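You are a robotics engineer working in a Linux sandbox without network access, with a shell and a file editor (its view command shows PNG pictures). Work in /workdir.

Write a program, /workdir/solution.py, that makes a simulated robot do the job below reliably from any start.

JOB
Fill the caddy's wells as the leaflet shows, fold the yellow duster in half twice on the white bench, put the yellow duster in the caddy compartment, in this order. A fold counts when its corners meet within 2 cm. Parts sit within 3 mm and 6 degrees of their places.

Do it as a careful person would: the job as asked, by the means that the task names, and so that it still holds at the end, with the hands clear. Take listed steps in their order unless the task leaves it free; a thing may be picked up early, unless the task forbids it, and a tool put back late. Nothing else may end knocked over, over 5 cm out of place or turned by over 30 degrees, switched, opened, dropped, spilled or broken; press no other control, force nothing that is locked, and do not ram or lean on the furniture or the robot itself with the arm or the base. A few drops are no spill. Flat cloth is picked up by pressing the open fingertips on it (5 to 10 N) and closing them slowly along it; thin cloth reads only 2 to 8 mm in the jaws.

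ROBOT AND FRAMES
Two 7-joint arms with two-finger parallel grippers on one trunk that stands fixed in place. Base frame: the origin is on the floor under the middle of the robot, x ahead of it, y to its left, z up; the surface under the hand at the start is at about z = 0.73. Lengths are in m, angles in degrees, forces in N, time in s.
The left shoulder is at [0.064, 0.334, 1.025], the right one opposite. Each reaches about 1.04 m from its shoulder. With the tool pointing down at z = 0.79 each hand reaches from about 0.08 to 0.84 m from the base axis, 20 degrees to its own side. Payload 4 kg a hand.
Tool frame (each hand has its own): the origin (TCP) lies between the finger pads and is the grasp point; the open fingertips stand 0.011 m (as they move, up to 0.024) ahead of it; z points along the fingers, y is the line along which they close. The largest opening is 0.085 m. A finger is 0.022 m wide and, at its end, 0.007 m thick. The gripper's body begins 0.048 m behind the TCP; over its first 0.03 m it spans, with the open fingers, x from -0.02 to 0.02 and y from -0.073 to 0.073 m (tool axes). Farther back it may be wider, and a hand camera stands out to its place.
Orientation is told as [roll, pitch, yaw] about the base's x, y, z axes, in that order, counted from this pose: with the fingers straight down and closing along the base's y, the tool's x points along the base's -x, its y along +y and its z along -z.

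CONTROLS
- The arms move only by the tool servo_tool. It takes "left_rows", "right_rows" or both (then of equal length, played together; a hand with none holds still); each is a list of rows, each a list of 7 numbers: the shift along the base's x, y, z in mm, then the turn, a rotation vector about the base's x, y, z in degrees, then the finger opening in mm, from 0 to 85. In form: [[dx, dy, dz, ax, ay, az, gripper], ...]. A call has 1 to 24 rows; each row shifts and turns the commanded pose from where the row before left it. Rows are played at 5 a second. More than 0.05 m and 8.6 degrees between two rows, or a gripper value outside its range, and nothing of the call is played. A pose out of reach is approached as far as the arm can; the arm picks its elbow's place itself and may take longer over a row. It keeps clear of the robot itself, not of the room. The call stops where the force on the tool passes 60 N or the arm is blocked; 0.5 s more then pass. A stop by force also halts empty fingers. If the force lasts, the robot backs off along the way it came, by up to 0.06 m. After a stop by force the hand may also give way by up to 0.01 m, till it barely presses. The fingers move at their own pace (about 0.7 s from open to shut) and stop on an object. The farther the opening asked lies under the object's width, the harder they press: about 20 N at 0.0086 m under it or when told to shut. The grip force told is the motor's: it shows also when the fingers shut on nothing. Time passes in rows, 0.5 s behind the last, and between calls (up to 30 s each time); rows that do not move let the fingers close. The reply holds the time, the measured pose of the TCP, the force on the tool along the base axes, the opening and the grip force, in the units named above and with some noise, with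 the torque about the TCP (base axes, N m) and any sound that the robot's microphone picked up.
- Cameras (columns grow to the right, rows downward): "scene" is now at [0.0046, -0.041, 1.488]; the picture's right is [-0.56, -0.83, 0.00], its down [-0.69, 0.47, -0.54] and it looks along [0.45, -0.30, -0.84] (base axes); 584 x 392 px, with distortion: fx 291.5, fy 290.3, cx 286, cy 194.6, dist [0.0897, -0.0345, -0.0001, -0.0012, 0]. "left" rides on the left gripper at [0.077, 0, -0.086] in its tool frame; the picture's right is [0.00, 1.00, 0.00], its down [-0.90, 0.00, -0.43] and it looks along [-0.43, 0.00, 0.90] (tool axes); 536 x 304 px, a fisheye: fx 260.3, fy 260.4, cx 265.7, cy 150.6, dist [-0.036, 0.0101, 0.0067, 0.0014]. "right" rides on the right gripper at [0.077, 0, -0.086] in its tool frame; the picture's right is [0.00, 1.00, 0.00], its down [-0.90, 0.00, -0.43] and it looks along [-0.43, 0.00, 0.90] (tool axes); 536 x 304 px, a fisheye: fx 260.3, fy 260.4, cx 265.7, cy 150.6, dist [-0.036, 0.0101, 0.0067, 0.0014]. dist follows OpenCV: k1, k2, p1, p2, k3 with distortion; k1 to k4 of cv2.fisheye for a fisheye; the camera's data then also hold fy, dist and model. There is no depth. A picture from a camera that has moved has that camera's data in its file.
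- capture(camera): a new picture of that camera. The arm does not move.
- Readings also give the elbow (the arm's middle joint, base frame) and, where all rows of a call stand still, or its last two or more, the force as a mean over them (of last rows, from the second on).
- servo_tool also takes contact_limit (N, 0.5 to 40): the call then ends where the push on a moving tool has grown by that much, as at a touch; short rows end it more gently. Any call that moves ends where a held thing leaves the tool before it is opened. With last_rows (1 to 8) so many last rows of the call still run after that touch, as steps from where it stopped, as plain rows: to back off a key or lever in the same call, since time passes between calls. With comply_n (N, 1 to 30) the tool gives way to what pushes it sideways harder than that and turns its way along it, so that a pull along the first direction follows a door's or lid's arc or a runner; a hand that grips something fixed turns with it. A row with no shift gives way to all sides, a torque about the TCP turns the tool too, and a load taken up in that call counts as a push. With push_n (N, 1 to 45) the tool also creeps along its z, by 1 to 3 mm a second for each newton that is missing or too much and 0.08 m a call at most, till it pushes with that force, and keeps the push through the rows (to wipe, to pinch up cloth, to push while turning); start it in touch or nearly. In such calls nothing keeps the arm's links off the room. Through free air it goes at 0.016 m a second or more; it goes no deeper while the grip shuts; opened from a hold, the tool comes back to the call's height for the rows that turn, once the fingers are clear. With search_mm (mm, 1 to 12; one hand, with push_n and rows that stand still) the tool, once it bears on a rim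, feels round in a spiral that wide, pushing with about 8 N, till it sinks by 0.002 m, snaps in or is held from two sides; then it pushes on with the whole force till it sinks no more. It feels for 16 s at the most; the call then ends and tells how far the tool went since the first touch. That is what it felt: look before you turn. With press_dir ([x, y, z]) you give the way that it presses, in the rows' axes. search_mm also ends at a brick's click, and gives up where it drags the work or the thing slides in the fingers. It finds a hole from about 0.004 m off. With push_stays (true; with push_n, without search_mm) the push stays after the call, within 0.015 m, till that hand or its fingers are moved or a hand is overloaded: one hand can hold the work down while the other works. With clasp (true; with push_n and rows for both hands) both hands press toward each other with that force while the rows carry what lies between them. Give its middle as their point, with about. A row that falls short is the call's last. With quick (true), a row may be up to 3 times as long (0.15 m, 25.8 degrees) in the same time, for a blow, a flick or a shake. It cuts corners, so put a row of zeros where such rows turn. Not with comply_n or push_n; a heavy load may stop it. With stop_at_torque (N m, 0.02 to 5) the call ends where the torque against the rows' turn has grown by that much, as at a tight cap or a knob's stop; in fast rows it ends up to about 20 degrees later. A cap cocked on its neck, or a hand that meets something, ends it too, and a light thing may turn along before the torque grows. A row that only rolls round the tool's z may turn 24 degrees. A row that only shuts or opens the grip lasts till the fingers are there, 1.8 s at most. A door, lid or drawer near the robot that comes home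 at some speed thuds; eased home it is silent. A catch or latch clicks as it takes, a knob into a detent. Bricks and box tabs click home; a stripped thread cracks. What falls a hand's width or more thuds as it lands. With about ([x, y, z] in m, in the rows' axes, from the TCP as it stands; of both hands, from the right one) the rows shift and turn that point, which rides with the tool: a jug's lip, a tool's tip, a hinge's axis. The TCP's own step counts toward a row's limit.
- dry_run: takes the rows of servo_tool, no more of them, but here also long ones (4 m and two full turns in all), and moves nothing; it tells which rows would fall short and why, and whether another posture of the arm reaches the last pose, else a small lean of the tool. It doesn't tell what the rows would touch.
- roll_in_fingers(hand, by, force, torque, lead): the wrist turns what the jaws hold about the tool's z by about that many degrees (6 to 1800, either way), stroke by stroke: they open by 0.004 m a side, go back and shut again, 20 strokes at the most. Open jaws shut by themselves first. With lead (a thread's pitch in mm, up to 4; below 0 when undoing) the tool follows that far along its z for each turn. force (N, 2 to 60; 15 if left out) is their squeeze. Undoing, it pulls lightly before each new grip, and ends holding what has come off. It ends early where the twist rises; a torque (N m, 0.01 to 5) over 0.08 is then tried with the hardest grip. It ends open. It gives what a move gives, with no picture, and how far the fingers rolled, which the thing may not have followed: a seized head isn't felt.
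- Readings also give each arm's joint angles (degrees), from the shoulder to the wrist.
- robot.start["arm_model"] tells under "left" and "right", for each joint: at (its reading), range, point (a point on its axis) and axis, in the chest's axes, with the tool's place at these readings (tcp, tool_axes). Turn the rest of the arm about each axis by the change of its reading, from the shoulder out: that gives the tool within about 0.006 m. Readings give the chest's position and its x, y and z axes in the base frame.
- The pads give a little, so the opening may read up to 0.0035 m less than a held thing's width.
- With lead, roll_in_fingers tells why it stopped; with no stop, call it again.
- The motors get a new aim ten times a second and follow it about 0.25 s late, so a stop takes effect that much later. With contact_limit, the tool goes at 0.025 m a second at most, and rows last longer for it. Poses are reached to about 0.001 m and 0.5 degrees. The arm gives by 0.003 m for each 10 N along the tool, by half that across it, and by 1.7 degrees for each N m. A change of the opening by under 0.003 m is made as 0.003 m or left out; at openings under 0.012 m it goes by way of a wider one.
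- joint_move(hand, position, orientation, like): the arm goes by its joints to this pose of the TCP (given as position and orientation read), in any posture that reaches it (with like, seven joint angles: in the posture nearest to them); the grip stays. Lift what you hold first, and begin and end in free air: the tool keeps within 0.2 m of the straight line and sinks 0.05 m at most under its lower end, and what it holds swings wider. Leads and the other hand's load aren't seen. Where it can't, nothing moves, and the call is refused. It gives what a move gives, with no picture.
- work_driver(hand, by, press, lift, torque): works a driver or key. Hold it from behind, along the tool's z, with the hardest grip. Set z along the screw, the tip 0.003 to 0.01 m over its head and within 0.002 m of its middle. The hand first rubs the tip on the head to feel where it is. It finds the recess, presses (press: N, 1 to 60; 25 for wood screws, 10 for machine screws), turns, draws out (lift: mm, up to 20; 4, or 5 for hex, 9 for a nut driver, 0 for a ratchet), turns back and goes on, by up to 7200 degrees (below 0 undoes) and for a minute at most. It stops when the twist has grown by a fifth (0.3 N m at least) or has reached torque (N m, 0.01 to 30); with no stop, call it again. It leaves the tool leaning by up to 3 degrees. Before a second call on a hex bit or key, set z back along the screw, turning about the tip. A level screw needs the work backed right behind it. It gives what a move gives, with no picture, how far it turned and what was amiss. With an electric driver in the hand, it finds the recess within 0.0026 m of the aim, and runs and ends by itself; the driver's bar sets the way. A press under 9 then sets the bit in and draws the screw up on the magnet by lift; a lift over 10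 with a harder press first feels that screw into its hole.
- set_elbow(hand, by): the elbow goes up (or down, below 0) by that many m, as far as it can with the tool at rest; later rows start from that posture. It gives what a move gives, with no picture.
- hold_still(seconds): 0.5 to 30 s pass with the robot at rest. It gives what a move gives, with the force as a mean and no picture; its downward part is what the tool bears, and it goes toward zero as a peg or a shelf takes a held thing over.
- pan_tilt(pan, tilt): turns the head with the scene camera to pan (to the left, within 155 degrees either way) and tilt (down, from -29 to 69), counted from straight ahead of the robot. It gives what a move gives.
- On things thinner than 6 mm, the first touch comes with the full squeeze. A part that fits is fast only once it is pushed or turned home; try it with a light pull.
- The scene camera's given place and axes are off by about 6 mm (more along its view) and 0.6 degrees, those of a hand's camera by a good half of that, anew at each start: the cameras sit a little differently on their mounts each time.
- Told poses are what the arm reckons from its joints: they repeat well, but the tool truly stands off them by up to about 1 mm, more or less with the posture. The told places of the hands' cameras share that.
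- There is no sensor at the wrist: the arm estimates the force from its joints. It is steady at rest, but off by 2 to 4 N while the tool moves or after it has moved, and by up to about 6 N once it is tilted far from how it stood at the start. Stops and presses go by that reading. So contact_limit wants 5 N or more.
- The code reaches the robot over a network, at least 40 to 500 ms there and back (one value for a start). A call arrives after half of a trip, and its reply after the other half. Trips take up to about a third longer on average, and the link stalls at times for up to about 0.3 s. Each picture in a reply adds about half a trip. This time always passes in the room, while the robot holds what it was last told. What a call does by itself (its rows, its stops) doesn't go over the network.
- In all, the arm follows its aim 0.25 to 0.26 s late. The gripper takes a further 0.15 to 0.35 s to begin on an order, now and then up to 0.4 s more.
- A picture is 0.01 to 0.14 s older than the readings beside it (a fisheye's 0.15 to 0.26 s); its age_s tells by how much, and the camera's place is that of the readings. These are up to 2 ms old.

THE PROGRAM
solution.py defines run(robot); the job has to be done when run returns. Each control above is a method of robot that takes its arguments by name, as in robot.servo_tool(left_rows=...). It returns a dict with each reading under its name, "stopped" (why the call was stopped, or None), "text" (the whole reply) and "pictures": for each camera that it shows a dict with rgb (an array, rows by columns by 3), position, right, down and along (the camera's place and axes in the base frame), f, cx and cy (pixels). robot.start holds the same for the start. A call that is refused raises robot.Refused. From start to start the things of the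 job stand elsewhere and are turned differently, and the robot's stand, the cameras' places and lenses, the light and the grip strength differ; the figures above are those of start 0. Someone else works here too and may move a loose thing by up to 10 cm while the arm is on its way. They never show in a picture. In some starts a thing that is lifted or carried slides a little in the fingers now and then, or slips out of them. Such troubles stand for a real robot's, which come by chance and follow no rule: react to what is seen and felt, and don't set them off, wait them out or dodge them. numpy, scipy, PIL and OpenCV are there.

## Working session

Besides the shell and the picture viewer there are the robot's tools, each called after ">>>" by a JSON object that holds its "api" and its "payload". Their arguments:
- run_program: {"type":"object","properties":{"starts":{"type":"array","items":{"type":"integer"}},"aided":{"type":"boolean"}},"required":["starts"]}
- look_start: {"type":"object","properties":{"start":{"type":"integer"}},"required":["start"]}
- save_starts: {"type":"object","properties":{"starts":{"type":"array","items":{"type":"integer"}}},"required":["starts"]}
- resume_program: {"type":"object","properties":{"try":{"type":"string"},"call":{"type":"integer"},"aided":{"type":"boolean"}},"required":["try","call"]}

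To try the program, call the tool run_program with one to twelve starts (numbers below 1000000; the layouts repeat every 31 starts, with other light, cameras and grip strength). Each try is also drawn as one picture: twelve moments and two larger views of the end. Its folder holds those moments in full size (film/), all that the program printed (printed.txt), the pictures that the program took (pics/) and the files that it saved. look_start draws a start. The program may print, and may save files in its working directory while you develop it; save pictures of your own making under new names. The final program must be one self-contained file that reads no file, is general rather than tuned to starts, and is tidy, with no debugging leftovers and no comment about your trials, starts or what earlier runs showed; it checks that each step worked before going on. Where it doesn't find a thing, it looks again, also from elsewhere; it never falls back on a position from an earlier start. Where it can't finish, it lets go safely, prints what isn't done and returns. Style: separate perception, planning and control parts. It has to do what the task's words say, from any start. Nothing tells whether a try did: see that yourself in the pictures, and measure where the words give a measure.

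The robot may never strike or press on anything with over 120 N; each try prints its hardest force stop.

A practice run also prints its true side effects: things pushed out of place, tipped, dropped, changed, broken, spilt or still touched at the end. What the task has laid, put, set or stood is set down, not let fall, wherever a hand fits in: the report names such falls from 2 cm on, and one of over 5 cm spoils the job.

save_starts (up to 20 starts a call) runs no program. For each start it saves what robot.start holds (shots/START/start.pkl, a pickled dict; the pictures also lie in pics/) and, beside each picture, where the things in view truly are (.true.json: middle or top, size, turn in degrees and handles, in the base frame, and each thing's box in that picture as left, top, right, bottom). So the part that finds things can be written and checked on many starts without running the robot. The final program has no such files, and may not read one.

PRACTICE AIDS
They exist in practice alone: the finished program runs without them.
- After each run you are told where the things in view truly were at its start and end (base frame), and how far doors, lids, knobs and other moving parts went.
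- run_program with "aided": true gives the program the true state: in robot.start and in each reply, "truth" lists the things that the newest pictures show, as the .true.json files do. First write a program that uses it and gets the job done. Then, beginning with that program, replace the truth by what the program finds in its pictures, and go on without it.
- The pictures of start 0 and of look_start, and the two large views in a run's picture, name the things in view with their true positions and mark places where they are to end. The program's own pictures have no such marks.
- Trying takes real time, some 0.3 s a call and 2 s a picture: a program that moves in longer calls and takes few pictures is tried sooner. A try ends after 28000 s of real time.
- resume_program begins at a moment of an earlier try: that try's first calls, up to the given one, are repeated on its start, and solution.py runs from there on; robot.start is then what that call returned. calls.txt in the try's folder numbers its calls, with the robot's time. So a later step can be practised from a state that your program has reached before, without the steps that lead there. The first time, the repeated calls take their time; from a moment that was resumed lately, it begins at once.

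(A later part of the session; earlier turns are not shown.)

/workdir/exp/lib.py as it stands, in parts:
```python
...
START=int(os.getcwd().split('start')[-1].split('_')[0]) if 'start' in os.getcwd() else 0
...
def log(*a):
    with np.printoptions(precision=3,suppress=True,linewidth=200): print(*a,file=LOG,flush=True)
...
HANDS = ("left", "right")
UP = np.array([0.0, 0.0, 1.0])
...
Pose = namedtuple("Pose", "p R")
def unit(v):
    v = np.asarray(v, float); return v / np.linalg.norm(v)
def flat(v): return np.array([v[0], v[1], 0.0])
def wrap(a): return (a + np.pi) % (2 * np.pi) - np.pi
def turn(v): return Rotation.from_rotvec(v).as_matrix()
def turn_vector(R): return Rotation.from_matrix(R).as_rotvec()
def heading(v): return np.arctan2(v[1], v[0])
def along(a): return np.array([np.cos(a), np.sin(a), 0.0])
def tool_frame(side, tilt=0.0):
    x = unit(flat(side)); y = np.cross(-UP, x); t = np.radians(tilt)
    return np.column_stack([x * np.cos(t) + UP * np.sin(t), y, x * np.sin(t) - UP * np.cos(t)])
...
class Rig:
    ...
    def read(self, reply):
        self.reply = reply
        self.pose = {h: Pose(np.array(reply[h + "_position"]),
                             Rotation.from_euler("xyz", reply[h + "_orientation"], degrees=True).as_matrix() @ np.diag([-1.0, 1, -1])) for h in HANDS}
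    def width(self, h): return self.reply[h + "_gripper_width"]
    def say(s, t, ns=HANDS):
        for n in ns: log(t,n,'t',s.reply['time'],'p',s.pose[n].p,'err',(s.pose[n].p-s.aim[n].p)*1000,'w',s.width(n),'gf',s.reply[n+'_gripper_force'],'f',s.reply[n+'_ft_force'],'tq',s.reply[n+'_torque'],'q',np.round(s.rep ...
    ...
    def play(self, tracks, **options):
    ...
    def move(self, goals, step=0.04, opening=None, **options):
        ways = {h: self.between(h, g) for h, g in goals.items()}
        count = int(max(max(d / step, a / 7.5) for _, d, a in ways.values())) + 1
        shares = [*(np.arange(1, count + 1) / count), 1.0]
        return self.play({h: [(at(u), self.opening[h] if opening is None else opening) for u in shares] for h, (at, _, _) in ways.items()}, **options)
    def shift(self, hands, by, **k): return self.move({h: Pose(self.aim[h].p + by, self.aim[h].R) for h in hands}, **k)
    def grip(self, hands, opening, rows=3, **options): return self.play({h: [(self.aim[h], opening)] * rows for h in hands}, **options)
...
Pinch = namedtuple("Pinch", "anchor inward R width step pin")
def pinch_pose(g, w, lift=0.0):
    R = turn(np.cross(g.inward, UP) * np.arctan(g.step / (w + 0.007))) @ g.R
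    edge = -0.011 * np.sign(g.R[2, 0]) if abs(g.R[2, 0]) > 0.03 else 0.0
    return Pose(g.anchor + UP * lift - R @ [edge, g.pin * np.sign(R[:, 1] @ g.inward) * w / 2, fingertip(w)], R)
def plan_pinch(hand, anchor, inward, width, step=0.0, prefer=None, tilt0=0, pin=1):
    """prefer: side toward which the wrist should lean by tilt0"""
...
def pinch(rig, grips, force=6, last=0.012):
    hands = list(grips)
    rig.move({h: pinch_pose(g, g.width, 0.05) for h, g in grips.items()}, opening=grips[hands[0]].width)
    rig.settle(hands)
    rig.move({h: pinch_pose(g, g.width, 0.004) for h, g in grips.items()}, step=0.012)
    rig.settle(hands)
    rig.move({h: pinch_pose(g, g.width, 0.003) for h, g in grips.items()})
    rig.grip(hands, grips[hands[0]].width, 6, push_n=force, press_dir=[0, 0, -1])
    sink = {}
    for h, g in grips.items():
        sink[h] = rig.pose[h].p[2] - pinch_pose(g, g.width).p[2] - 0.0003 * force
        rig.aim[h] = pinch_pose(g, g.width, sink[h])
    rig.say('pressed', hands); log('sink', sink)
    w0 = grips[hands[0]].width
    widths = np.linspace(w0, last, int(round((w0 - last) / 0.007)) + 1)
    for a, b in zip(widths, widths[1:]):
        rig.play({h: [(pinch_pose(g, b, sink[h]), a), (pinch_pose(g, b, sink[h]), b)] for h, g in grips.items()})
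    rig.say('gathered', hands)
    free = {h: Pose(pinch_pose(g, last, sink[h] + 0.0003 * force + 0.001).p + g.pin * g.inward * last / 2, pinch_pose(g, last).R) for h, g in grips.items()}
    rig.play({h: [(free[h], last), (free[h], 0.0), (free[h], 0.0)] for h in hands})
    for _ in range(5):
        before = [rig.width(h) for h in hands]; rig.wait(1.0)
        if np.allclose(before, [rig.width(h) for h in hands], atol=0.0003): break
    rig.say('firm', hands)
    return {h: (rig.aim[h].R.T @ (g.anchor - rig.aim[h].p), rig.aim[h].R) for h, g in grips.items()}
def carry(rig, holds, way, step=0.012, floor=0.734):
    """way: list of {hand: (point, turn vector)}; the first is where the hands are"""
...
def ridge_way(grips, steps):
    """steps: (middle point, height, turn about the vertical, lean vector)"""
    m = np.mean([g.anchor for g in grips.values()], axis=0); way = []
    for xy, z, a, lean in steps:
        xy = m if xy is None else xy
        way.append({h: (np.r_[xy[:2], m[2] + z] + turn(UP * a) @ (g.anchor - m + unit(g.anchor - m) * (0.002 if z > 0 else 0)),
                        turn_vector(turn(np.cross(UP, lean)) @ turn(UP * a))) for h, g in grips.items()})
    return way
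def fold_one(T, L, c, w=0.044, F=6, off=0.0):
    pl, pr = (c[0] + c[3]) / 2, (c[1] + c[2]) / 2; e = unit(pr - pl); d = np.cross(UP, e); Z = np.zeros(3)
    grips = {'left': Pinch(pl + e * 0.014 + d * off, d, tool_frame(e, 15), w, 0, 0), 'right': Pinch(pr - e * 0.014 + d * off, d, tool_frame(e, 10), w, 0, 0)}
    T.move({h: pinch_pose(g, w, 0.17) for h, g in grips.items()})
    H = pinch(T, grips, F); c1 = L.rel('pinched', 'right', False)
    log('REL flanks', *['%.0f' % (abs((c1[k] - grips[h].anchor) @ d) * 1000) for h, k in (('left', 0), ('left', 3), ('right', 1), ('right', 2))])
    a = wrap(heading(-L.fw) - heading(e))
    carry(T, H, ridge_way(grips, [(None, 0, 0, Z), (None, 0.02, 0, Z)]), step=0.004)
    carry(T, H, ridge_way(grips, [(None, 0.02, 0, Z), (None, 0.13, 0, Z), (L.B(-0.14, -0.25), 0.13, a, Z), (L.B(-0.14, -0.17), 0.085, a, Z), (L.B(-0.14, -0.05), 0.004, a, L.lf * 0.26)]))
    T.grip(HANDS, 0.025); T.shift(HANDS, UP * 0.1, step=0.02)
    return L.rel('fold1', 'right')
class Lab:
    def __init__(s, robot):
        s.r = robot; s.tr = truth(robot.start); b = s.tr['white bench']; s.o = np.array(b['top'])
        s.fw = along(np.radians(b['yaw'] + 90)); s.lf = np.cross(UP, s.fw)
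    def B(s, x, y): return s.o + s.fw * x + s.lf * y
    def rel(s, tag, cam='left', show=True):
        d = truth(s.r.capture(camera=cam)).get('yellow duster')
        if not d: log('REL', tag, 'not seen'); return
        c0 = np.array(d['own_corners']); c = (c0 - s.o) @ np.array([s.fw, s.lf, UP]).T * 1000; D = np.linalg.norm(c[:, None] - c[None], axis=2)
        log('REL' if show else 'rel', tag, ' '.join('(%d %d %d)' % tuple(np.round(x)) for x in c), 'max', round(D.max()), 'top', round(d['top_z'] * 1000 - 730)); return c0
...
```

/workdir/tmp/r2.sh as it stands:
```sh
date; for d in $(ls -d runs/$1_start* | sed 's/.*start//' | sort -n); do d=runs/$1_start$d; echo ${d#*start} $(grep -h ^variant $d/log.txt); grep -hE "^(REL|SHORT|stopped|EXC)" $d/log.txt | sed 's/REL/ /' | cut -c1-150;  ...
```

>>> {"api": "run_program", "payload": {"starts": [8,39,70,101], "aided": true}}

```text
start 8: the program ran to its end; ended at 212 s after 116 calls; force stops 0; side effects: none; picture: runs/017_start8/film.png
truly, at the start (base frame, m): wooden caddy middle [0.442, 0.046, 0.752], turned -43.0 degrees; green wax pot middle [0.493, 0.245, 0.761], turned 19.0 degrees; orange polish bottle middle [0.665, 0.098, 0.777], turned -71.0 degrees; blue polish bottle middle [0.572, 0.162, 0.777], turned 158.0 degrees; white swab tube middle [0.482, 0.335, 0.764], turned 97.0 degrees; red buffing brush middle [0.431, 0.304, 0.766], turned -33.0 degrees; yellow duster middle [0.684, -0.133, 0.73], its own corners [[0.501, -0.131, 0.731], [0.674, -0.31, 0.731], [0.857, -0.137, 0.731], [0.684, 0.041, 0.731]], 100% lying open; white bench top [0.653, 0.049, 0.73], turned -45.0 degrees; caddy compartment top [0.424, 0.027, 0.745], turned -43.0 degrees; polishing project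 board middle [0.471, 0.077, 0.734], turned -43.0 degrees; polishing kit leaflet middle [0.766, 0.204, 0.863], turned -45.0 degrees
truly, at the end (base frame, m): wooden caddy middle [0.442, 0.046, 0.752], turned -43.0 degrees; green wax pot middle [0.493, 0.245, 0.761], turned 19.0 degrees; orange polish bottle middle [0.665, 0.098, 0.777], turned -71.0 degrees; blue polish bottle middle [0.572, 0.162, 0.777], turned 158.0 degrees; white swab tube middle [0.482, 0.335, 0.764], turned 97.0 degrees; red buffing brush middle [0.431, 0.304, 0.766], turned -33.0 degrees; yellow duster middle [0.666, -0.156, 0.731], its own corners [[0.486, -0.16, 0.731], [0.673, -0.326, 0.731], [0.828, -0.17, 0.731], [0.66, 0.012, 0.731]], 98% lying open; white bench top [0.653, 0.049, 0.73], turned -45.0 degrees; caddy compartment top [0.424, 0.027, 0.745], turned -43.0 degrees; polishing project board middle [0.471, 0.077, 0.734], turned -43.0 degrees; polishing kit leaflet middle [0.766, 0.204, 0.863], turned -45.0 degrees; primer can middle [1.021, -0.007, 0.809], turned -60.0 degrees; silicone tub middle [1.134, -0.149, 0.78], turned -31.0 degrees

start 39: the program ran to its end; ended at 204 s after 116 calls; force stops 0; side effects: none; picture: runs/017_start39/film.png
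truly, at the start (base frame, m): wooden caddy middle [0.442, 0.046, 0.752], turned -43.0 degrees; green wax pot middle [0.493, 0.245, 0.761], turned 19.0 degrees; orange polish bottle middle [0.665, 0.098, 0.777], turned -71.0 degrees; blue polish bottle middle [0.572, 0.162, 0.777], turned 158.0 degrees; white swab tube middle [0.482, 0.335, 0.764], turned 97.0 degrees; red buffing brush middle [0.431, 0.304, 0.766], turned -33.0 degrees; yellow duster middle [0.684, -0.133, 0.73], its own corners [[0.501, -0.131, 0.731], [0.674, -0.31, 0.731], [0.857, -0.137, 0.731], [0.684, 0.041, 0.731]], 100% lying open; white bench top [0.653, 0.049, 0.73], turned -45.0 degrees; caddy compartment top [0.424, 0.027, 0.745], turned -43.0 degrees; polishing kit leaflet middle [0.766, 0.204, 0.863], turned -45.0 degrees; polishing project board middle [0.471, 0.077, 0.734], turned -43.0 degrees; door lever middle [0.503, 0.66, 1.021], turned to -0.0 degrees (shut 0.0, open 40.0)
truly, at the end (base frame, m): wooden caddy middle [0.442, 0.046, 0.752], turned -43.0 degrees; green wax pot middle [0.493, 0.245, 0.761], turned 19.0 degrees; orange polish bottle middle [0.665, 0.098, 0.777], turned -71.0 degrees; blue polish bottle middle [0.572, 0.162, 0.777], turned 158.0 degrees; white swab tube middle [0.482, 0.335, 0.764], turned 97.0 degrees; red buffing brush middle [0.431, 0.304, 0.766], turned -33.0 degrees; yellow duster middle [0.68, -0.137, 0.731], its own corners [[0.512, -0.107, 0.731], [0.656, -0.31, 0.731], [0.85, -0.153, 0.731], [0.685, 0.033, 0.731]], 99% lying open; white bench top [0.653, 0.049, 0.73], turned -45.0 degrees; caddy compartment top [0.424, 0.027, 0.745], turned -43.0 degrees; polishing project board middle [0.471, 0.077, 0.734], turned -43.0 degrees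; polishing kit leaflet middle [0.766, 0.204, 0.863], turned -45.0 degrees; primer can middle [1.021, -0.007, 0.809], turned -60.0 degrees; silicone tub middle [1.134, -0.149, 0.78], turned -31.0 degrees
truly, parts that move: door lever turns from 0 (shut) to 40 (open) degrees: -0 at the start, -0 to -0 on the way, -0 at the end

start 70: the program ran to its end; ended at 234 s after 116 calls; force stops 0; side effects: none; picture: runs/017_start70/film.png
truly, at the start (base frame, m): wooden caddy middle [0.442, 0.046, 0.752], turned -43.0 degrees; green wax pot middle [0.493, 0.245, 0.761], turned 19.0 degrees; orange polish bottle middle [0.665, 0.098, 0.777], turned -71.0 degrees; blue polish bottle middle [0.572, 0.162, 0.777], turned 158.0 degrees; white swab tube middle [0.482, 0.335, 0.764], turned 97.0 degrees; red buffing brush middle [0.431, 0.304, 0.766], turned -33.0 degrees; yellow duster middle [0.684, -0.133, 0.73], its own corners [[0.501, -0.131, 0.731], [0.674, -0.31, 0.731], [0.857, -0.137, 0.731], [0.684, 0.041, 0.731]], 100% lying open; white bench top [0.653, 0.049, 0.73], turned -45.0 degrees; caddy compartment top [0.424, 0.027, 0.745], turned -43.0 degrees; polishing kit leaflet middle [0.766, 0.204, 0.863], turned -45.0 degrees; polishing project board middle [0.471, 0.077, 0.734], turned -43.0 degrees; door lever middle [0.503, 0.66, 1.021], turned to -0.0 degrees (shut 0.0, open 40.0)
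truly, at the end (base frame, m): wooden caddy middle [0.442, 0.046, 0.752], turned -43.0 degrees; green wax pot middle [0.493, 0.245, 0.761], turned 19.0 degrees; orange polish bottle middle [0.665, 0.098, 0.777], turned -71.0 degrees; blue polish bottle middle [0.572, 0.162, 0.777], turned 158.0 degrees; white swab tube middle [0.482, 0.335, 0.764], turned 97.0 degrees; red buffing brush middle [0.431, 0.304, 0.766], turned -33.0 degrees; yellow duster middle [0.686, -0.135, 0.731], its own corners [[0.506, -0.133, 0.731], [0.683, -0.31, 0.731], [0.856, -0.141, 0.731], [0.681, 0.036, 0.731]], 100% lying open; white bench top [0.653, 0.049, 0.73], turned -45.0 degrees; caddy compartment top [0.424, 0.027, 0.745], turned -43.0 degrees; polishing project board middle [0.471, 0.077, 0.734], turned -43.0 degrees; polishing kit leaflet middle [0.766, 0.204, 0.863], turned -45.0 degrees; primer can middle [1.021, -0.007, 0.809], turned -60.0 degrees; silicone tub middle [1.134, -0.149, 0.78], turned -31.0 degrees
truly, parts that move: door lever turns from 0 (shut) to 40 (open) degrees: -0 at the start, -0 to -0 on the way, -0 at the end

start 101: the program ran to its end; ended at 251 s after 116 calls; force stops 0; side effects: none; picture: runs/017_start101/film.png
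truly, at the start (base frame, m): wooden caddy middle [0.442, 0.046, 0.752], turned -43.0 degrees; green wax pot middle [0.493, 0.245, 0.761], turned 19.0 degrees; orange polish bottle middle [0.665, 0.098, 0.777], turned -71.0 degrees; blue polish bottle middle [0.572, 0.162, 0.777], turned 158.0 degrees; white swab tube middle [0.482, 0.335, 0.764], turned 97.0 degrees; red buffing brush middle [0.431, 0.304, 0.766], turned -33.0 degrees; yellow duster middle [0.684, -0.133, 0.73], its own corners [[0.501, -0.131, 0.731], [0.674, -0.31, 0.731], [0.857, -0.137, 0.731], [0.684, 0.041, 0.731]], 100% lying open; white bench top [0.653, 0.049, 0.73], turned -45.0 degrees; caddy compartment top [0.424, 0.027, 0.745], turned -43.0 degrees; polishing project board middle [0.471, 0.077, 0.734], turned -43.0 degrees; polishing kit leaflet middle [0.766, 0.204, 0.863], turned -45.0 degrees; door lever middle [0.503, 0.66, 1.021], turned to -0.0 degrees (shut 0.0, open 40.0)
truly, at the end (base frame, m): wooden caddy middle [0.442, 0.046, 0.752], turned -43.0 degrees; green wax pot middle [0.493, 0.245, 0.761], turned 19.0 degrees; orange polish bottle middle [0.665, 0.098, 0.777], turned -71.0 degrees; blue polish bottle middle [0.572, 0.162, 0.777], turned 158.0 degrees; white swab tube middle [0.482, 0.335, 0.764], turned 97.0 degrees; red buffing brush middle [0.431, 0.304, 0.766], turned -33.0 degrees; yellow duster middle [0.677, -0.139, 0.731], its own corners [[0.499, -0.12, 0.731], [0.658, -0.31, 0.731], [0.844, -0.167, 0.731], [0.693, 0.031, 0.731]], 100% lying open; white bench top [0.653, 0.049, 0.73], turned -45.0 degrees; caddy compartment top [0.424, 0.027, 0.745], turned -43.0 degrees; polishing project board middle [0.471, 0.077, 0.734], turned -43.0 degrees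; polishing kit leaflet middle [0.766, 0.204, 0.863], turned -45.0 degrees; primer can middle [1.021, -0.007, 0.809], turned -60.0 degrees; silicone tub middle [1.134, -0.149, 0.78], turned -31.0 degrees
truly, parts that move: door lever turns from 0 (shut) to 40 (open) degrees: -0 at the start, -0 to -0 on the way, -0 at the end
```

```bash
cd /workdir; bash tmp/r2.sh 017
```

```text
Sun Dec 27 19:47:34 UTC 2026
8
  w34 [-0.7  1.9] 106 110 110 110 [(2.0, 3), (2.4, 4)] | len 248 240 top 10
  w66 [-0.7  1.2] 96 72 90 95 [(2.0, 28), (2.4, 7)] | len 243 240 top 11
  w37 [ 1.5 -0.4] 109 104 106 112 [(2.0, 28), (2.4, 4)] | len 244 243 top 7
  w62 [-0.2 -0.5] 98 83 91 95 [(2.0, 28), (2.4, 6)] | len 243 242 top 9
  w52 [-1.6 -0.1] 103 102 96 96 [(2.4, 8), (2.4, 5)] | len 241 236 top 11
  w70 [-1. -1.] 95 89 82 85 [(2.0, 28), (2.4, 8)] | len 245 220 top 16
39
  w66 [0.  0.2] 98 85 93 95 [(2.6, 6), (3.3, 4)] | len 248 248 top 6
  w37 [-1.5 -0.8] 107 106 107 110 [(1.3, 37), (1.7, 37)] | len 245 238 top 12
  w62 [0.3 1.2] 94 102 90 96 [(2.3, 37), (2.0, 37)] | len 242 238 top 12
  w52 [-1.4 -1.1] 96 98 93 109 [(2.3, 14), (8.3, 34)] | len 243 244 top 9
  w70 [1.8 0.7] 89 96 90 94 [(8.3, 36), (2.3, 9)] | len 216 241 top 15
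  w34 [1.1 0.6] 119 82 108 111 [(2.0, 6), (2.0, 37)] | len 223 250 top 14
70
  w37 [-0.5  0.9] 111 104 110 109 [(2.5, 5), (2.5, 7)] | len 250 250 top 5
  w62 [-0.7  1.9] 93 82 102 95 [(2.5, 28), (2.5, 6)] | len 245 248 top 5
  w52 [ 1.  -0.2] 97 100 109 109 [(2.5, 9), (2.1, 40)] | len 244 240 top 9
  w70 [-1.2 -2. ] 93 88 89 97 [(2.1, 16), (2.1, 23)] | len 248 243 top 8
  w34 [ 1.1 -1.1] 110 102 104 112 [(2.1, 21), (2.1, 20)] | len 248 243 top 8
  w66 [-1.9 -0.6] 95 87 90 95 [(2.9, 14), (2.5, 12)] | len 243 242 top 10
101
  w62 [ 1.8 -0.6] 96 88 94 95 [(2.3, 35), (2.3, 35)] | len 249 243 top 9
  w52 [1.1 0.4] 96 99 110 97 [(2.3, 7), (2.1, 8)] | len 241 242 top 8
  w70 [-0.8  1.7] 92 88 92 95 [(2.3, 11), (2.3, 35)] | len 248 245 top 7
  w34 [ 1.5 -0.5] 110 103 104 110 [(2.3, 4), (2.1, 7)] | len 247 240 top 9
  w66 [ 1.9 -1.1] 94 89 93 93 [(2.3, 6), (2.3, 8)] | len 249 230 top 15
  w37 [1.2 0.7] 111 102 104 112 [(2.1, 12), (2.1, 35)] | len 246 235 top 9
```

```bash
cd /workdir
python3 - <<'E'
s=open('exp/lib.py').read()
a=s.index('def fold_one'); b=s.index('class Lab:')
s=s[:a]+'''def unpinch(T, grips, sink=-0.002):
    T.move({h: pinch_pose(g, 0.0, sink) for h, g in grips.items()})
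    T.play({h: [(pinch_pose(g, x, sink), x) for x in np.linspace(0.008, min(0.085, g.width + 0.012), 12)] for h, g in grips.items()})
    T.shift(list(grips), UP * 0.04)
def fold_one(T, L, c, w=0.036, F=6):
    Z = np.zeros(3)
    for n in range(3):
        c[:, 2] = 0.731
        pl, pr = (c[0] + c[3]) / 2, (c[1] + c[2]) / 2; e = unit(pr - pl); d = np.cross(UP, e)
        grips = {'left': Pinch(pl + e * 0.016, d, tool_frame(e, 8), w, 0, 0), 'right': Pinch(pr - e * 0.016, d, tool_frame(e, 10), w, 0, 0)}
        if n == 0: T.move({h: pinch_pose(g, w, 0.17) for h, g in grips.items()})
        H = pinch(T, grips, F); c1 = L.rel('pinched', 'right', False)
        fl = np.array([abs((c1[k] - grips[h].anchor) @ d) * 1000 for h, k in (('left', 0), ('left', 3), ('right', 1), ('right', 2))])
        log('REL flanks', fl.round())
        if abs(fl[::2] - fl[1::2]).max() < 9: break
        unpinch(T, grips); c = L.rel('un', 'right', False)
    a = wrap(heading(-L.fw) - heading(e))
    carry(T, H, ridge_way(grips, [(None, 0, 0, Z), (None, 0.02, 0, Z)]), step=0.004)
    carry(T, H, ridge_way(grips, [(None, 0.02, 0, Z), (None, 0.13, 0, Z), (L.B(-0.14, -0.25), 0.13, a, Z), (L.B(-0.14, -0.17), 0.085, a, Z), (L.B(-0.14, -0.05), 0.004, a, L.lf * 0.26)]))
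    T.grip(HANDS, 0.025); T.shift(HANDS, UP * 0.1, step=0.02)
    return L.rel('fold1', 'right')
'''+s[b:]
s=s.replace('''    rig.play({h: [(free[h], last), (free[h], 0.0), (free[h], 0.0)] for h in hands})
''','''    if rig.play({h: [(free[h], last), (free[h], 0.0), (free[h], 0.0)] for h in hands}): rig.play({h: [(free[h], 0.0), (free[h], 0.0)] for h in hands})
''')
open('exp/lib.py','w').write(s)
E
cat > exp/e15.py <<'E'
def run2(robot):
    T=Rig(robot); L=Lab(robot); c=np.array(L.tr['yellow duster']['own_corners']); Z=np.zeros(3)
    i=START//31
    w,F,il,ir,G=[(0.036,7,0.012,0.02,0.035),(0.066,7,0.012,0.02,0.035),(0.054,7,0.012,0.02,0.045),(0.038,10,0.02,0.02,0.045),(0.068,10,0.02,0.02,0.028),(0.066,4,0.012,0.02,0.055)][i%6]
    log('variant',w,F,il,ir,G)
    c=fold_one(T,L,c)
    for n in range(3):
        far,near=(c[0]+c[3])/2,(c[1]+c[2])/2; far[2]=near[2]=0.732; d=unit(far-near); e=np.cross(d,UP); m=(far+near)/2
        grips={'left':Pinch(m-e*(0.119-il),d,tool_frame(e,25),w,0,0),'right':Pinch(m-e*ir,d,tool_frame(e,-10),w,0,0)}
        if n==0: T.move({h:Pose(pinch_pose(g,w,0.11).p+e*(0.03 if h=='right' else -0.03),g.R) for h,g in grips.items()})
        H=pinch(T,grips,F); c1=L.rel('pinched2','right',False); robot.capture(camera='left')
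        fl=np.array([abs((c1[k]-grips['right'].anchor)@d)*1000 for k in (0,1,3,2)]); log('REL flanks2',fl.round(),[(round(T.width(h)*1000,1),round(T.reply[h+'_gripper_force'])) for h in HANDS])
        if np.ptp(fl)<13: break
        unpinch(T,grips); c=L.rel('un','right')
    a=wrap(heading(-L.lf)-heading(e)); y=-0.125
    carry(T,H,ridge_way(grips,[(None,0,0,Z),(None,0.02,0,Z)]),step=0.004)
    carry(T,H,ridge_way(grips,[(None,0.02,0,Z),(None,0.13,0,Z),(L.B(-0.34,y),0.13,a,Z),(L.B(-0.34,y),0.05,a,Z)])); L.rel('hang','right')
    carry(T,H,ridge_way(grips,[(L.B(-0.34,y),0.05,a,Z),(L.B(-0.26,y),0.04,a,Z),(L.B(-0.19,y),0.015,a,L.fw*0.15),(L.B(-0.16,y),0.008,a,L.fw*0.2)])); L.rel('down','right'); T.say('up')
    T.grip(HANDS,0.022); T.shift(HANDS,L.fw*0.03,step=0.008); T.shift(HANDS,UP*0.08,step=0.02)
    T.move({'left':Pose(L.B(-0.15,0.25)+UP*0.3,tool_frame(-L.lf))}); c=L.rel('fold2','right')
    # transport
    h='right'; m=c.mean(0); m[2]=0.734; K=L.B(0,y)+L.fw*((m-L.o)@L.fw+0.117); K[2]=0.734
    g=plan_pinch(h,K-L.fw*G,-L.fw,G+0.016,0.004); grips={h:g}
    T.move({h:pinch_pose(g,g.width,0.08)}); robot.capture(camera=h)
    H=pinch(T,grips,8); L.rel('pinched3',h)
    cc=L.tr['caddy compartment']; o=np.array(cc['top']); v=along(np.radians(cc['yaw'])); v*=np.sign(v@L.lf); a=wrap(heading(v)-heading(L.fw))
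    carry(T,H,ridge_way(grips,[(None,0,0,Z),(None,0.02,0,Z)]) if 0 else [{h:(g.anchor,Z)},{h:(g.anchor+UP*0.02,Z)}],step=0.004)
    P=lambda s,z,l=0:{h:(flat(o+v*s)+UP*z,turn_vector(turn(np.cross(UP,v)*l)@turn(UP*a)))}
    carry(T,H,[{h:(g.anchor+UP*0.02,Z)},{h:(g.anchor+UP*0.125,Z)},P(-0.17,0.86),P(-0.17,0.85)]); L.rel('hang3',h); robot.capture(camera='left')
    carry(T,H,[P(-0.17,0.85),P(-0.10,0.83),P(-0.02,0.79,0.2),P(0.04,0.757,0.35)]); L.rel('down3',h); T.say('up',[h])
    T.grip([h],0.025); T.shift([h],v*0.02,step=0.008); T.shift([h],UP*0.12,step=0.02); L.rel('end',h); robot.capture(camera='left')
E
sed -i 's/unit(g.anchor - m) \* (0.002 if z > 0 else 0)/unit(g.anchor - m) * (0.002 if z > 0 else 0)/' exp/lib.py
cat exp/lib.py exp/e15.py > solution.py; python3 -c "import ast;ast.parse(open('solution.py').read())"
```

```text
(no output)
```

>>> {"api": "run_program", "payload": {"starts": [8,39,70,101,132,163], "aided": true}}

```text
start 8: the program ran to its end; ended at 194 s after 115 calls; force stops 0; side effects: none; picture: runs/018_start8/film.png
truly, at the start (base frame, m): wooden caddy middle [0.442, 0.046, 0.752], turned -43.0 degrees; green wax pot middle [0.493, 0.245, 0.761], turned 19.0 degrees; orange polish bottle middle [0.665, 0.098, 0.777], turned -71.0 degrees; blue polish bottle middle [0.572, 0.162, 0.777], turned 158.0 degrees; white swab tube middle [0.482, 0.335, 0.764], turned 97.0 degrees; red buffing brush middle [0.431, 0.304, 0.766], turned -33.0 degrees; yellow duster middle [0.684, -0.133, 0.73], its own corners [[0.501, -0.131, 0.731], [0.674, -0.31, 0.731], [0.857, -0.137, 0.731], [0.684, 0.041, 0.731]], 100% lying open; white bench top [0.653, 0.049, 0.73], turned -45.0 degrees; caddy compartment top [0.424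, 0.027, 0.745], turned -43.0 degrees; polishing project board middle [0.471, 0.077, 0.734], turned -43.0 degrees; polishing kit leaflet middle [0.766, 0.204, 0.863], turned -45.0 degrees
truly, at the end (base frame, m): wooden caddy middle [0.442, 0.046, 0.752], turned -43.0 degrees; green wax pot middle [0.493, 0.245, 0.761], turned 19.0 degrees; orange polish bottle middle [0.665, 0.098, 0.777], turned -71.0 degrees; blue polish bottle middle [0.572, 0.162, 0.777], turned 158.0 degrees; white swab tube middle [0.482, 0.335, 0.764], turned 97.0 degrees; red buffing brush middle [0.431, 0.304, 0.766], turned -33.0 degrees; yellow duster middle [0.605, -0.201, 0.738], its own corners [[0.694, -0.132, 0.731], [0.636, -0.265, 0.731], [0.633, -0.291, 0.731], [0.606, -0.279, 0.731]], 37% lying open; white bench top [0.653, 0.049, 0.73], turned -45.0 degrees; caddy compartment top [0.424, 0.027, 0.745], turned -43.0 degrees; polishing project board middle [0.471, 0.077, 0.734], turned -43.0 degrees; polishing kit leaflet middle [0.766, 0.204, 0.863], turned -45.0 degrees

start 39: the program ran to its end; ended at 223 s after 128 calls; force stops 0; side effects: none; picture: runs/018_start39/film.png
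truly, at the start (base frame, m): wooden caddy middle [0.442, 0.046, 0.752], turned -43.0 degrees; green wax pot middle [0.493, 0.245, 0.761], turned 19.0 degrees; orange polish bottle middle [0.665, 0.098, 0.777], turned -71.0 degrees; blue polish bottle middle [0.572, 0.162, 0.777], turned 158.0 degrees; white swab tube middle [0.482, 0.335, 0.764], turned 97.0 degrees; red buffing brush middle [0.431, 0.304, 0.766], turned -33.0 degrees; yellow duster middle [0.684, -0.133, 0.73], its own corners [[0.501, -0.131, 0.731], [0.674, -0.31, 0.731], [0.857, -0.137, 0.731], [0.684, 0.041, 0.731]], 100% lying open; white bench top [0.653, 0.049, 0.73], turned -45.0 degrees; caddy compartment top [0.424, 0.027, 0.745], turned -43.0 degrees; polishing kit leaflet middle [0.766, 0.204, 0.863], turned -45.0 degrees; polishing project board middle [0.471, 0.077, 0.734], turned -43.0 degrees; door lever middle [0.503, 0.66, 1.021], turned to -0.0 degrees (shut 0.0, open 40.0)
truly, at the end (base frame, m): wooden caddy middle [0.437, 0.049, 0.752], turned -44.0 degrees; green wax pot middle [0.493, 0.245, 0.761], turned 19.0 degrees; orange polish bottle middle [0.665, 0.098, 0.777], turned -71.0 degrees; blue polish bottle middle [0.572, 0.162, 0.777], turned 158.0 degrees; white swab tube middle [0.482, 0.335, 0.764], turned 97.0 degrees; red buffing brush middle [0.431, 0.304, 0.766], turned -33.0 degrees; yellow duster middle [0.608, -0.127, 0.734], its own corners [[0.723, -0.07, 0.731], [0.608, -0.245, 0.731], [0.609, -0.239, 0.732], [0.716, -0.084, 0.731]], 48% lying open; white bench top [0.653, 0.049, 0.73], turned -45.0 degrees; caddy compartment top [0.419, 0.03, 0.745], turned -44.0 degrees; polishing project board middle [0.471, 0.077, 0.734], turned -43.0 degrees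; polishing kit leaflet middle [0.766, 0.204, 0.863], turned -45.0 degrees
truly, parts that move: door lever turns from 0 (shut) to 40 (open) degrees: -0 at the start, -0 to -0 on the way, -0 at the end

start 70: the program ran to its end; ended at 193 s after 101 calls; force stops 0; side effects: none; picture: runs/018_start70/film.png
truly, at the start (base frame, m): wooden caddy middle [0.442, 0.046, 0.752], turned -43.0 degrees; green wax pot middle [0.493, 0.245, 0.761], turned 19.0 degrees; orange polish bottle middle [0.665, 0.098, 0.777], turned -71.0 degrees; blue polish bottle middle [0.572, 0.162, 0.777], turned 158.0 degrees; white swab tube middle [0.482, 0.335, 0.764], turned 97.0 degrees; red buffing brush middle [0.431, 0.304, 0.766], turned -33.0 degrees; yellow duster middle [0.684, -0.133, 0.73], its own corners [[0.501, -0.131, 0.731], [0.674, -0.31, 0.731], [0.857, -0.137, 0.731], [0.684, 0.041, 0.731]], 100% lying open; white bench top [0.653, 0.049, 0.73], turned -45.0 degrees; caddy compartment top [0.424, 0.027, 0.745], turned -43.0 degrees; polishing kit leaflet middle [0.766, 0.204, 0.863], turned -45.0 degrees; polishing project board middle [0.471, 0.077, 0.734], turned -43.0 degrees; door lever middle [0.503, 0.66, 1.021], turned to -0.0 degrees (shut 0.0, open 40.0)
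truly, at the end (base frame, m): wooden caddy middle [0.442, 0.046, 0.752], turned -43.0 degrees; green wax pot middle [0.493, 0.245, 0.761], turned 19.0 degrees; orange polish bottle middle [0.665, 0.098, 0.777], turned -71.0 degrees; blue polish bottle middle [0.572, 0.162, 0.777], turned 158.0 degrees; white swab tube middle [0.482, 0.335, 0.764], turned 97.0 degrees; red buffing brush middle [0.431, 0.304, 0.766], turned -33.0 degrees; yellow duster middle [0.512, -0.047, 0.763], its own corners [[0.596, -0.035, 0.731], [0.576, -0.039, 0.734], [0.586, -0.037, 0.739], [0.551, -0.024, 0.742]], 23% lying open; white bench top [0.653, 0.049, 0.73], turned -45.0 degrees; caddy compartment top [0.424, 0.027, 0.745], turned -43.0 degrees; polishing project board middle [0.471, 0.077, 0.734], turned -43.0 degrees; polishing kit leaflet middle [0.766, 0.204, 0.863], turned -45.0 degrees
truly, parts that move: door lever turns from 0 (shut) to 40 (open) degrees: -0 at the start, -0 to -0 on the way, -0 at the end

start 101: the program ran to its end; ended at 211 s after 99 calls; force stops 0; side effects: none; picture: runs/018_start101/film.png
truly, at the start (base frame, m): wooden caddy middle [0.442, 0.046, 0.752], turned -43.0 degrees; green wax pot middle [0.493, 0.245, 0.761], turned 19.0 degrees; orange polish bottle middle [0.665, 0.098, 0.777], turned -71.0 degrees; blue polish bottle middle [0.572, 0.162, 0.777], turned 158.0 degrees; white swab tube middle [0.482, 0.335, 0.764], turned 97.0 degrees; red buffing brush middle [0.431, 0.304, 0.766], turned -33.0 degrees; yellow duster middle [0.684, -0.133, 0.73], its own corners [[0.501, -0.131, 0.731], [0.674, -0.31, 0.731], [0.857, -0.137, 0.731], [0.684, 0.041, 0.731]], 100% lying open; white bench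 top [0.653, 0.049, 0.73], turned -45.0 degrees; caddy compartment top [0.424, 0.027, 0.745], turned -43.0 degrees; polishing project board middle [0.471, 0.077, 0.734], turned -43.0 degrees; polishing kit leaflet middle [0.766, 0.204, 0.863], turned -45.0 degrees; door lever middle [0.503, 0.66, 1.021], turned to -0.0 degrees (shut 0.0, open 40.0)
truly, at the end (base frame, m): wooden caddy middle [0.442, 0.046, 0.752], turned -43.0 degrees; green wax pot middle [0.493, 0.245, 0.761], turned 19.0 degrees; orange polish bottle middle [0.665, 0.098, 0.777], turned -71.0 degrees; blue polish bottle middle [0.572, 0.162, 0.777], turned 158.0 degrees; white swab tube middle [0.482, 0.335, 0.764], turned 97.0 degrees; red buffing brush middle [0.431, 0.304, 0.766], turned -33.0 degrees; yellow duster middle [0.498, -0.05, 0.756], its own corners [[0.586, -0.04, 0.731], [0.57, -0.049, 0.735], [0.567, -0.044, 0.747], [0.567, -0.054, 0.731]], 25% lying open; white bench top [0.653, 0.049, 0.73], turned -45.0 degrees; caddy compartment top [0.424, 0.027, 0.745], turned -43.0 degrees; polishing project board middle [0.471, 0.077, 0.734], turned -43.0 degrees; polishing kit leaflet middle [0.766, 0.204, 0.863], turned -45.0 degrees
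truly, parts that move: door lever turns from 0 (shut) to 40 (open) degrees: -0 at the start, -0 to -0 on the way, -0 at the end

start 132: the program ran to its end; ended at 171 s after 82 calls; force stops 0; side effects: none; picture: runs/018_start132/film.png
truly, at the start (base frame, m): wooden caddy middle [0.442, 0.046, 0.752], turned -43.0 degrees; green wax pot middle [0.493, 0.245, 0.761], turned 19.0 degrees; orange polish bottle middle [0.665, 0.098, 0.777], turned -71.0 degrees; blue polish bottle middle [0.572, 0.162, 0.777], turned 158.0 degrees; white swab tube middle [0.482, 0.335, 0.764], turned 97.0 degrees; red buffing brush middle [0.431, 0.304, 0.766], turned -33.0 degrees; yellow duster middle [0.684, -0.133, 0.73], its own corners [[0.501, -0.131, 0.731], [0.674, -0.31, 0.731], [0.857, -0.137, 0.731], [0.684, 0.041, 0.731]], 100% lying open; white bench top [0.653, 0.049, 0.73], turned -45.0 degrees; caddy compartment top [0.424, 0.027, 0.745], turned -43.0 degrees; polishing project board middle [0.471, 0.077, 0.734], turned -43.0 degrees; polishing kit leaflet middle [0.766, 0.204, 0.863], turned -45.0 degrees; door lever middle [0.502, 0.66, 1.021], turned to -0.0 degrees (shut 0.0, open 40.0)
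truly, at the end (base frame, m): wooden caddy middle [0.442, 0.046, 0.752], turned -43.0 degrees; green wax pot middle [0.493, 0.245, 0.761], turned 19.0 degrees; orange polish bottle middle [0.665, 0.098, 0.777], turned -71.0 degrees; blue polish bottle middle [0.572, 0.162, 0.777], turned 158.0 degrees; white swab tube middle [0.482, 0.335, 0.764], turned 97.0 degrees; red buffing brush middle [0.431, 0.304, 0.766], turned -33.0 degrees; yellow duster middle [0.501, -0.046, 0.757], its own corners [[0.577, -0.012, 0.746], [0.562, -0.026, 0.731], [0.569, -0.029, 0.732], [0.565, -0.025, 0.739]], 23% lying open; white bench top [0.653, 0.049, 0.73], turned -45.0 degrees; caddy compartment top [0.424, 0.027, 0.745], turned -43.0 degrees; polishing project board middle [0.471, 0.077, 0.734], turned -43.0 degrees; polishing kit leaflet middle [0.766, 0.204, 0.863], turned -45.0 degrees
truly, parts that move: door lever turns from 0 (shut) to 40 (open) degrees: -0 at the start, -0 to -0 on the way, -0 at the end

start 163: the program ran to its end; ended at 299 s after 133 calls; force stops 0; side effects: none; picture: runs/018_start163/film.png
truly, at the start (base frame, m): wooden caddy middle [0.442, 0.046, 0.752], turned -43.0 degrees; green wax pot middle [0.493, 0.245, 0.761], turned 19.0 degrees; orange polish bottle middle [0.665, 0.098, 0.777], turned -71.0 degrees; blue polish bottle middle [0.572, 0.162, 0.777], turned 158.0 degrees; white swab tube middle [0.482, 0.335, 0.764], turned 97.0 degrees; red buffing brush middle [0.431, 0.304, 0.766], turned -33.0 degrees; yellow duster middle [0.684, -0.133, 0.73], its own corners [[0.501, -0.131, 0.731], [0.674, -0.31, 0.731], [0.857, -0.137, 0.731], [0.684, 0.041, 0.731]], 100% lying open; white bench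 top [0.653, 0.049, 0.73], turned -45.0 degrees; caddy compartment top [0.424, 0.027, 0.745], turned -43.0 degrees; polishing kit leaflet middle [0.766, 0.204, 0.863], turned -45.0 degrees; polishing project board middle [0.471, 0.077, 0.734], turned -43.0 degrees; door lever middle [0.503, 0.66, 1.021], turned to -0.0 degrees (shut 0.0, open 40.0)
truly, at the end (base frame, m): wooden caddy middle [0.442, 0.046, 0.752], turned -43.0 degrees; green wax pot middle [0.493, 0.245, 0.761], turned 19.0 degrees; orange polish bottle middle [0.665, 0.098, 0.777], turned -71.0 degrees; blue polish bottle middle [0.572, 0.162, 0.777], turned 158.0 degrees; white swab tube middle [0.482, 0.335, 0.764], turned 97.0 degrees; red buffing brush middle [0.431, 0.304, 0.766], turned -33.0 degrees; yellow duster middle [0.604, -0.14, 0.735], its own corners [[0.722, -0.125, 0.731], [0.581, -0.25, 0.731], [0.577, -0.245, 0.732], [0.714, -0.124, 0.732]], 43% lying open; white bench top [0.653, 0.049, 0.73], turned -45.0 degrees; caddy compartment top [0.424, 0.027, 0.745], turned -43.0 degrees; polishing project board middle [0.471, 0.077, 0.734], turned -43.0 degrees; polishing kit leaflet middle [0.766, 0.204, 0.863], turned -45.0 degrees
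truly, parts that move: door lever turns from 0 (shut) to 40 (open) degrees: -0 at the start, -0 to -0 on the way, -0 at the end
```

```bash
cd /workdir; bash tmp/r2.sh 018
```

```text
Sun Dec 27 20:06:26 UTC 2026
8 variant 0.036 7 0.012 0.02 0.035
  flanks [110. 104. 109. 110.]
  fold1 (-15 -159 1) (-265 -158 1) (-269 -157 2) (-23 -154 2) max 254 top 15
  flanks2 [121. 103. 103. 100.] [(1.6, 28), (2.8, 4)]
  un (-13 -136 1) (-257 -168 1) (-261 -169 2) (-24 -132 2) max 250 top 20
  flanks2 [129.  96.  93. 101.] [(6.0, 16), (2.0, 28)]
  un (1 -118 1) (-238 -183 1) (-254 -176 1) (-28 -129 2) max 261 top 16
  flanks2 [125.  99.  95. 103.] [(4.8, 8), (2.4, 6)]
  un (1 -124 1) (-235 -188 1) (-243 -182 1) (-21 -126 2) max 251 top 15
  hang (-148 -156 1) (-295 -210 3) (-344 -203 -59) (-334 -198 -58) max 210 top 61
  down (-78 -150 1) (-234 -210 1) (-257 -216 1) (-264 -197 2) max 192 top 41
  fold2 (-77 -155 1) (-234 -210 1) (-257 -223 1) (-265 -197 1) max 193 top 33
  pinched3 (-118 -156 5) (-234 -210 1) (-254 -227 1) (-265 -199 1) max 153 top 32
  hang3 (-99 -157 1) (-234 -210 1) (-255 -226 1) (-265 -199 1) max 171 top 32
SHORT right t 187.8 p [ 0.494 -0.037  0.848] err [107.89  -99.919  71.947] w 0.0 gf 20.5 f [0.6, 0.5, -0.6] tq [-0.03, -0.05, -0.06] q [  6  62 -72  8
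stopped fell short
  down3 (-99 -157 1) (-234 -210 1) (-255 -226 1) (-265 -199 1) max 171 top 32
SHORT right t 191.5 p [ 0.494 -0.037  0.848] err [ 14.627 -13.64    0.   ] w 0.0248 gf 0.2 f [0.6, 0.3, -0.6] tq [-0.01, -0.06, -0.06] q [  6  62 -72 
stopped fell short
  end (-99 -157 1) (-234 -210 1) (-255 -226 1) (-265 -199 1) max 171 top 32
39 variant 0.066 7 0.012 0.02 0.035
  flanks [111. 104. 110. 111.]
  fold1 (-15 -161 1) (-264 -158 1) (-267 -159 2) (-21 -155 2) max 252 top 15
  flanks2 [123.  92.  95.  91.] [(2.3, 36), (3.3, 5)]
  un (-4 -141 1) (-251 -169 1) (-265 -162 1) (-21 -144 1) max 262 top 15
  flanks2 [117.  84.  74.  81.] [(3.3, 10), (2.6, 18)]
  un (-3 -133 1) (-244 -176 1) (-242 -174 2) (-28 -139 1) max 245 top 27
  flanks2 [102.  86.  74.  86.] [(3.6, 4), (3.6, 10)]
  un (1 -132 1) (-242 -175 1) (-240 -171 2) (-25 -139 1) max 247 top 27
  hang (1 -132 1) (-242 -175 1) (-240 -171 2) (-25 -139 1) max 247 top 27
  down (1 -132 1) (-242 -175 1) (-236 -173 2) (-25 -139 1) max 247 top 16
  fold2 (1 -132 1) (-242 -175 1) (-236 -173 2) (-25 -139 1) max 247 top 22
  pinched3 (-42 -131 0) (-240 -176 1) (-235 -173 2) (-50 -139 1) max 203 top 26
  hang3 (-35 -134 1) (-240 -176 1) (-235 -173 2) (-49 -139 1) max 209 top 26
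  down3 (-35 -134 1) (-240 -176 1) (-235 -173 2) (-49 -139 1) max 209 top 26
  end (-35 -134 1) (-240 -176 1) (-235 -173 2) (-49 -139 1) max 209 top 26
70 variant 0.054 7 0.012 0.02 0.045
  flanks [111. 102. 108. 111.]
  fold1 (-16 -160 1) (-265 -159 1) (-267 -158 1) (-21 -156 2) max 252 top 15
  flanks2 [ 88. 105.  91.  84.] [(9.7, 39), (2.9, 11)]
  un (-25 -165 1) (-269 -149 1) (-267 -153 1) (-27 -154 2) max 244 top 14
  flanks2 [103. 103.  96.  98.] [(9.7, 37), (8.4, 41)]
  hang (-327 -194 -61) (-349 -184 -51) (-362 -192 -45) (-321 -192 -38) max 42 top 78
  down (-266 -197 1) (-260 -185 2) (-258 -189 3) (-240 -195 1) max 25 top 35
  fold2 (-268 -193 1) (-258 -176 2) (-248 -183 3) (-242 -194 1) max 26 top 17
  pinched3 (-286 -194 1) (-261 -177 3) (-256 -182 3) (-260 -194 1) max 33 top 31
  hang3 (-126 -4 1) (-116 -27 48) (-105 -42 57) (-144 -8 12) max 70 top 138
SHORT right t 185.5 p [ 0.501 -0.044  0.85 ] err [ 114.696 -106.425   74.523] w 0.0029 gf 40.3 f [0.9, -2.9, 1.4] tq [0.45, 0.17, -0.01] q [ 34  40 -1
stopped fell short
  down3 (-103 -3 1) (-116 3 34) (-109 3 41) (-129 14 11) max 41 top 120
SHORT right t 189.9 p [ 0.501 -0.044  0.85 ] err [ 14.627 -13.64   -0.1  ] w 0.0249 gf 0.1 f [0.8, -2.9, 1.6] tq [0.43, 0.16, 0.03] q [ 34  40 -10  88
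stopped fell short
  end (-100 -19 1) (-117 -8 4) (-108 -13 9) (-124 21 12) max 48 top 68
101 variant 0.038 10 0.02 0.02 0.045
  flanks [111. 104. 109. 110.]
  fold1 (-10 -160 1) (-260 -158 1) (-263 -157 1) (-17 -154 2) max 253 top 14
  flanks2 [104. 107.  93. 106.] [(3.1, 34), (2.9, 6)]
  un (-12 -168 1) (-256 -158 1) (-258 -155 1) (-22 -161 2) max 246 top 16
  flanks2 [108. 105.  96. 104.] [(2.1, 11), (3.1, 10)]
  hang (-323 -187 -62) (-344 -179 -59) (-348 -170 -57) (-320 -179 -49) max 31 top 65
  down (-271 -193 1) (-269 -180 3) (-265 -170 4) (-261 -183 1) max 24 top 27
  fold2 (-269 -185 1) (-267 -166 3) (-252 -166 4) (-257 -176 1) max 25 top 14
SHORT right t 152.3 p [ 0.626 -0.143  0.827] err [-3.988  8.088 -4.153] w 0.0221 gf 0.0 f [0.0, 1.5, 0.7] tq [-0.17, -0.38, 0.13] q [ 27  52  15  66 -
stopped fell short
  pinched3 (-295 -186 2) (-286 -171 3) (-267 -166 4) (-287 -177 1) max 35 top 36
  hang3 (-111 -8 8) (-127 -21 22) (-124 -38 42) (-137 -13 1) max 50 top 144
SHORT right t 203.6 p [ 0.494 -0.038  0.85 ] err [ 108.497 -100.219   74.247] w 0.0029 gf 5.5 f [0.5, 0.8, 0.9] tq [-0.01, -0.37, -0.08] q [  6  63 -7
stopped fell short
  down3 (-107 1 1) (-127 7 9) (-129 16 25) (-133 -4 1) max 35 top 123
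SHORT right t 208.0 p [ 0.491 -0.035  0.85 ] err [ 11.827 -11.54   -0.2  ] w 0.0247 gf 0.1 f [1.0, 2.3, 1.7] tq [-0.17, -0.26, -0.07] q [  6  63 -74  
stopped fell short
SHORT right t 210.2 p [ 0.491 -0.035  0.85 ] err [   0.    0. -120.] w 0.0247 gf 0.0 f [0.9, 2.3, 1.7] tq [-0.18, -0.27, -0.08] q [  6  63 -74  88  71
stopped fell short
  end (-110 -16 1) (-128 -11 5) (-127 -5 17) (-134 -12 1) max 25 top 41
132 variant 0.068 10 0.02 0.02 0.028
  flanks [109. 105. 107. 111.]
  fold1 (-14 -160 1) (-264 -158 1) (-267 -160 1) (-19 -155 2) max 253 top 15
  flanks2 [88. 90. 84. 93.] [(3.6, 23), (3.6, 7)]
  hang (-325 -173 -48) (-346 -178 -47) (-351 -178 -44) (-324 -157 -39) max 35 top 78
  down (-254 -166 1) (-254 -179 1) (-255 -178 2) (-240 -156 0) max 27 top 39
  fold2 (-233 -168 1) (-234 -176 1) (-235 -177 2) (-220 -158 0) max 24 top 40
  pinched3 (-231 -177 1) (-233 -181 2) (-233 -181 3) (-226 -168 1) max 16 top 34
  hang3 (-98 -44 37) (-117 -47 21) (-117 -49 24) (-126 -10 16) max 49 top 143
SHORT right t 164.4 p [ 0.494 -0.038  0.848] err [ 108.097 -101.019   71.347] w 0.0029 gf 30.5 f [2.4, 0.5, -0.8] tq [-0.16, 0.35, -0.31] q [  6  66 -
stopped fell short
  down3 (-100 17 20) (-118 12 5) (-119 11 7) (-121 15 4) max 26 top 123
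SHORT right t 168.6 p [ 0.494 -0.038  0.848] err [ 14.527 -13.54    0.   ] w 0.0248 gf 0.1 f [2.3, 0.5, -0.7] tq [-0.15, 0.35, -0.3] q [  6  66 -78  8
stopped fell short
SHORT right t 170.8 p [ 0.494 -0.038  0.863] err [   0.5    0.4 -105. ] w 0.0248 gf 0.0 f [1.8, 0.7, -1.0] tq [-0.2, 0.11, -0.12] q [  5  66 -80  87  
stopped fell short
  end (-97 11 16) (-117 11 1) (-115 4 2) (-115 10 9) max 25 top 49
163 variant 0.066 4 0.012 0.02 0.055
  flanks [111. 104. 107. 111.]
  fold1 (-16 -160 1) (-265 -158 1) (-269 -157 1) (-23 -155 2) max 253 top 14
  flanks2 [113. 106.  97. 102.] [(2.3, 8), (8.7, 38)]
  un (-21 -165 1) (-267 -151 1) (-264 -149 2) (-34 -160 2) max 247 top 20
  flanks2 [92. 85. 77. 83.] [(3.2, 38), (3.7, 38)]
  un (-18 -161 1) (-261 -163 1) (-263 -158 1) (-29 -155 2) max 245 top 12
  flanks2 [85. 88. 71. 87.] [(2.3, 38), (5.3, 24)]
  un (-22 -173 1) (-263 -160 1) (-262 -153 2) (-28 -164 2) max 241 top 13
  hang (-22 -173 1) (-263 -160 1) (-262 -153 2) (-28 -164 2) max 241 top 13
  down (-22 -173 1) (-263 -160 1) (-262 -153 2) (-28 -164 2) max 241 top 13
  fold2 (-22 -173 1) (-263 -160 1) (-262 -153 2) (-28 -164 2) max 241 top 13
  pinched3 (-74 -170 1) (-262 -161 1) (-262 -154 2) (-78 -163 2) max 188 top 36
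  hang3 (-74 -172 1) (-262 -161 1) (-262 -154 2) (-79 -165 2) max 188 top 37
SHORT right t 292.7 p [ 0.471 -0.007  0.827] err [ 80.654 -74.935  51.047] w 0.0 gf 31.0 f [0.8, -1.6, 0.4] tq [0.51, -0.09, 0.03] q [ 48  39   0  99 
stopped fell short
  down3 (-74 -172 1) (-262 -161 1) (-262 -154 2) (-79 -165 2) max 188 top 37
SHORT right t 296.8 p [ 0.47  -0.005  0.827] err [ 13.127 -12.44   -0.2  ] w 0.0248 gf 0.0 f [0.8, -0.9, -0.7] tq [0.45, -0.17, 0.04] q [ 48  39   0  
stopped fell short
SHORT right t 298.8 p [ 0.47  -0.006  0.832] err [  -0.2   -0.4 -114.8] w 0.0248 gf 0.1 f [0.1, 1.9, 0.6] tq [-0.05, -0.08, -0.07] q [ 48  38   0  99 
stopped fell short
  end (-74 -172 1) (-262 -161 1) (-262 -154 2) (-79 -165 2) max 188 top 37
```

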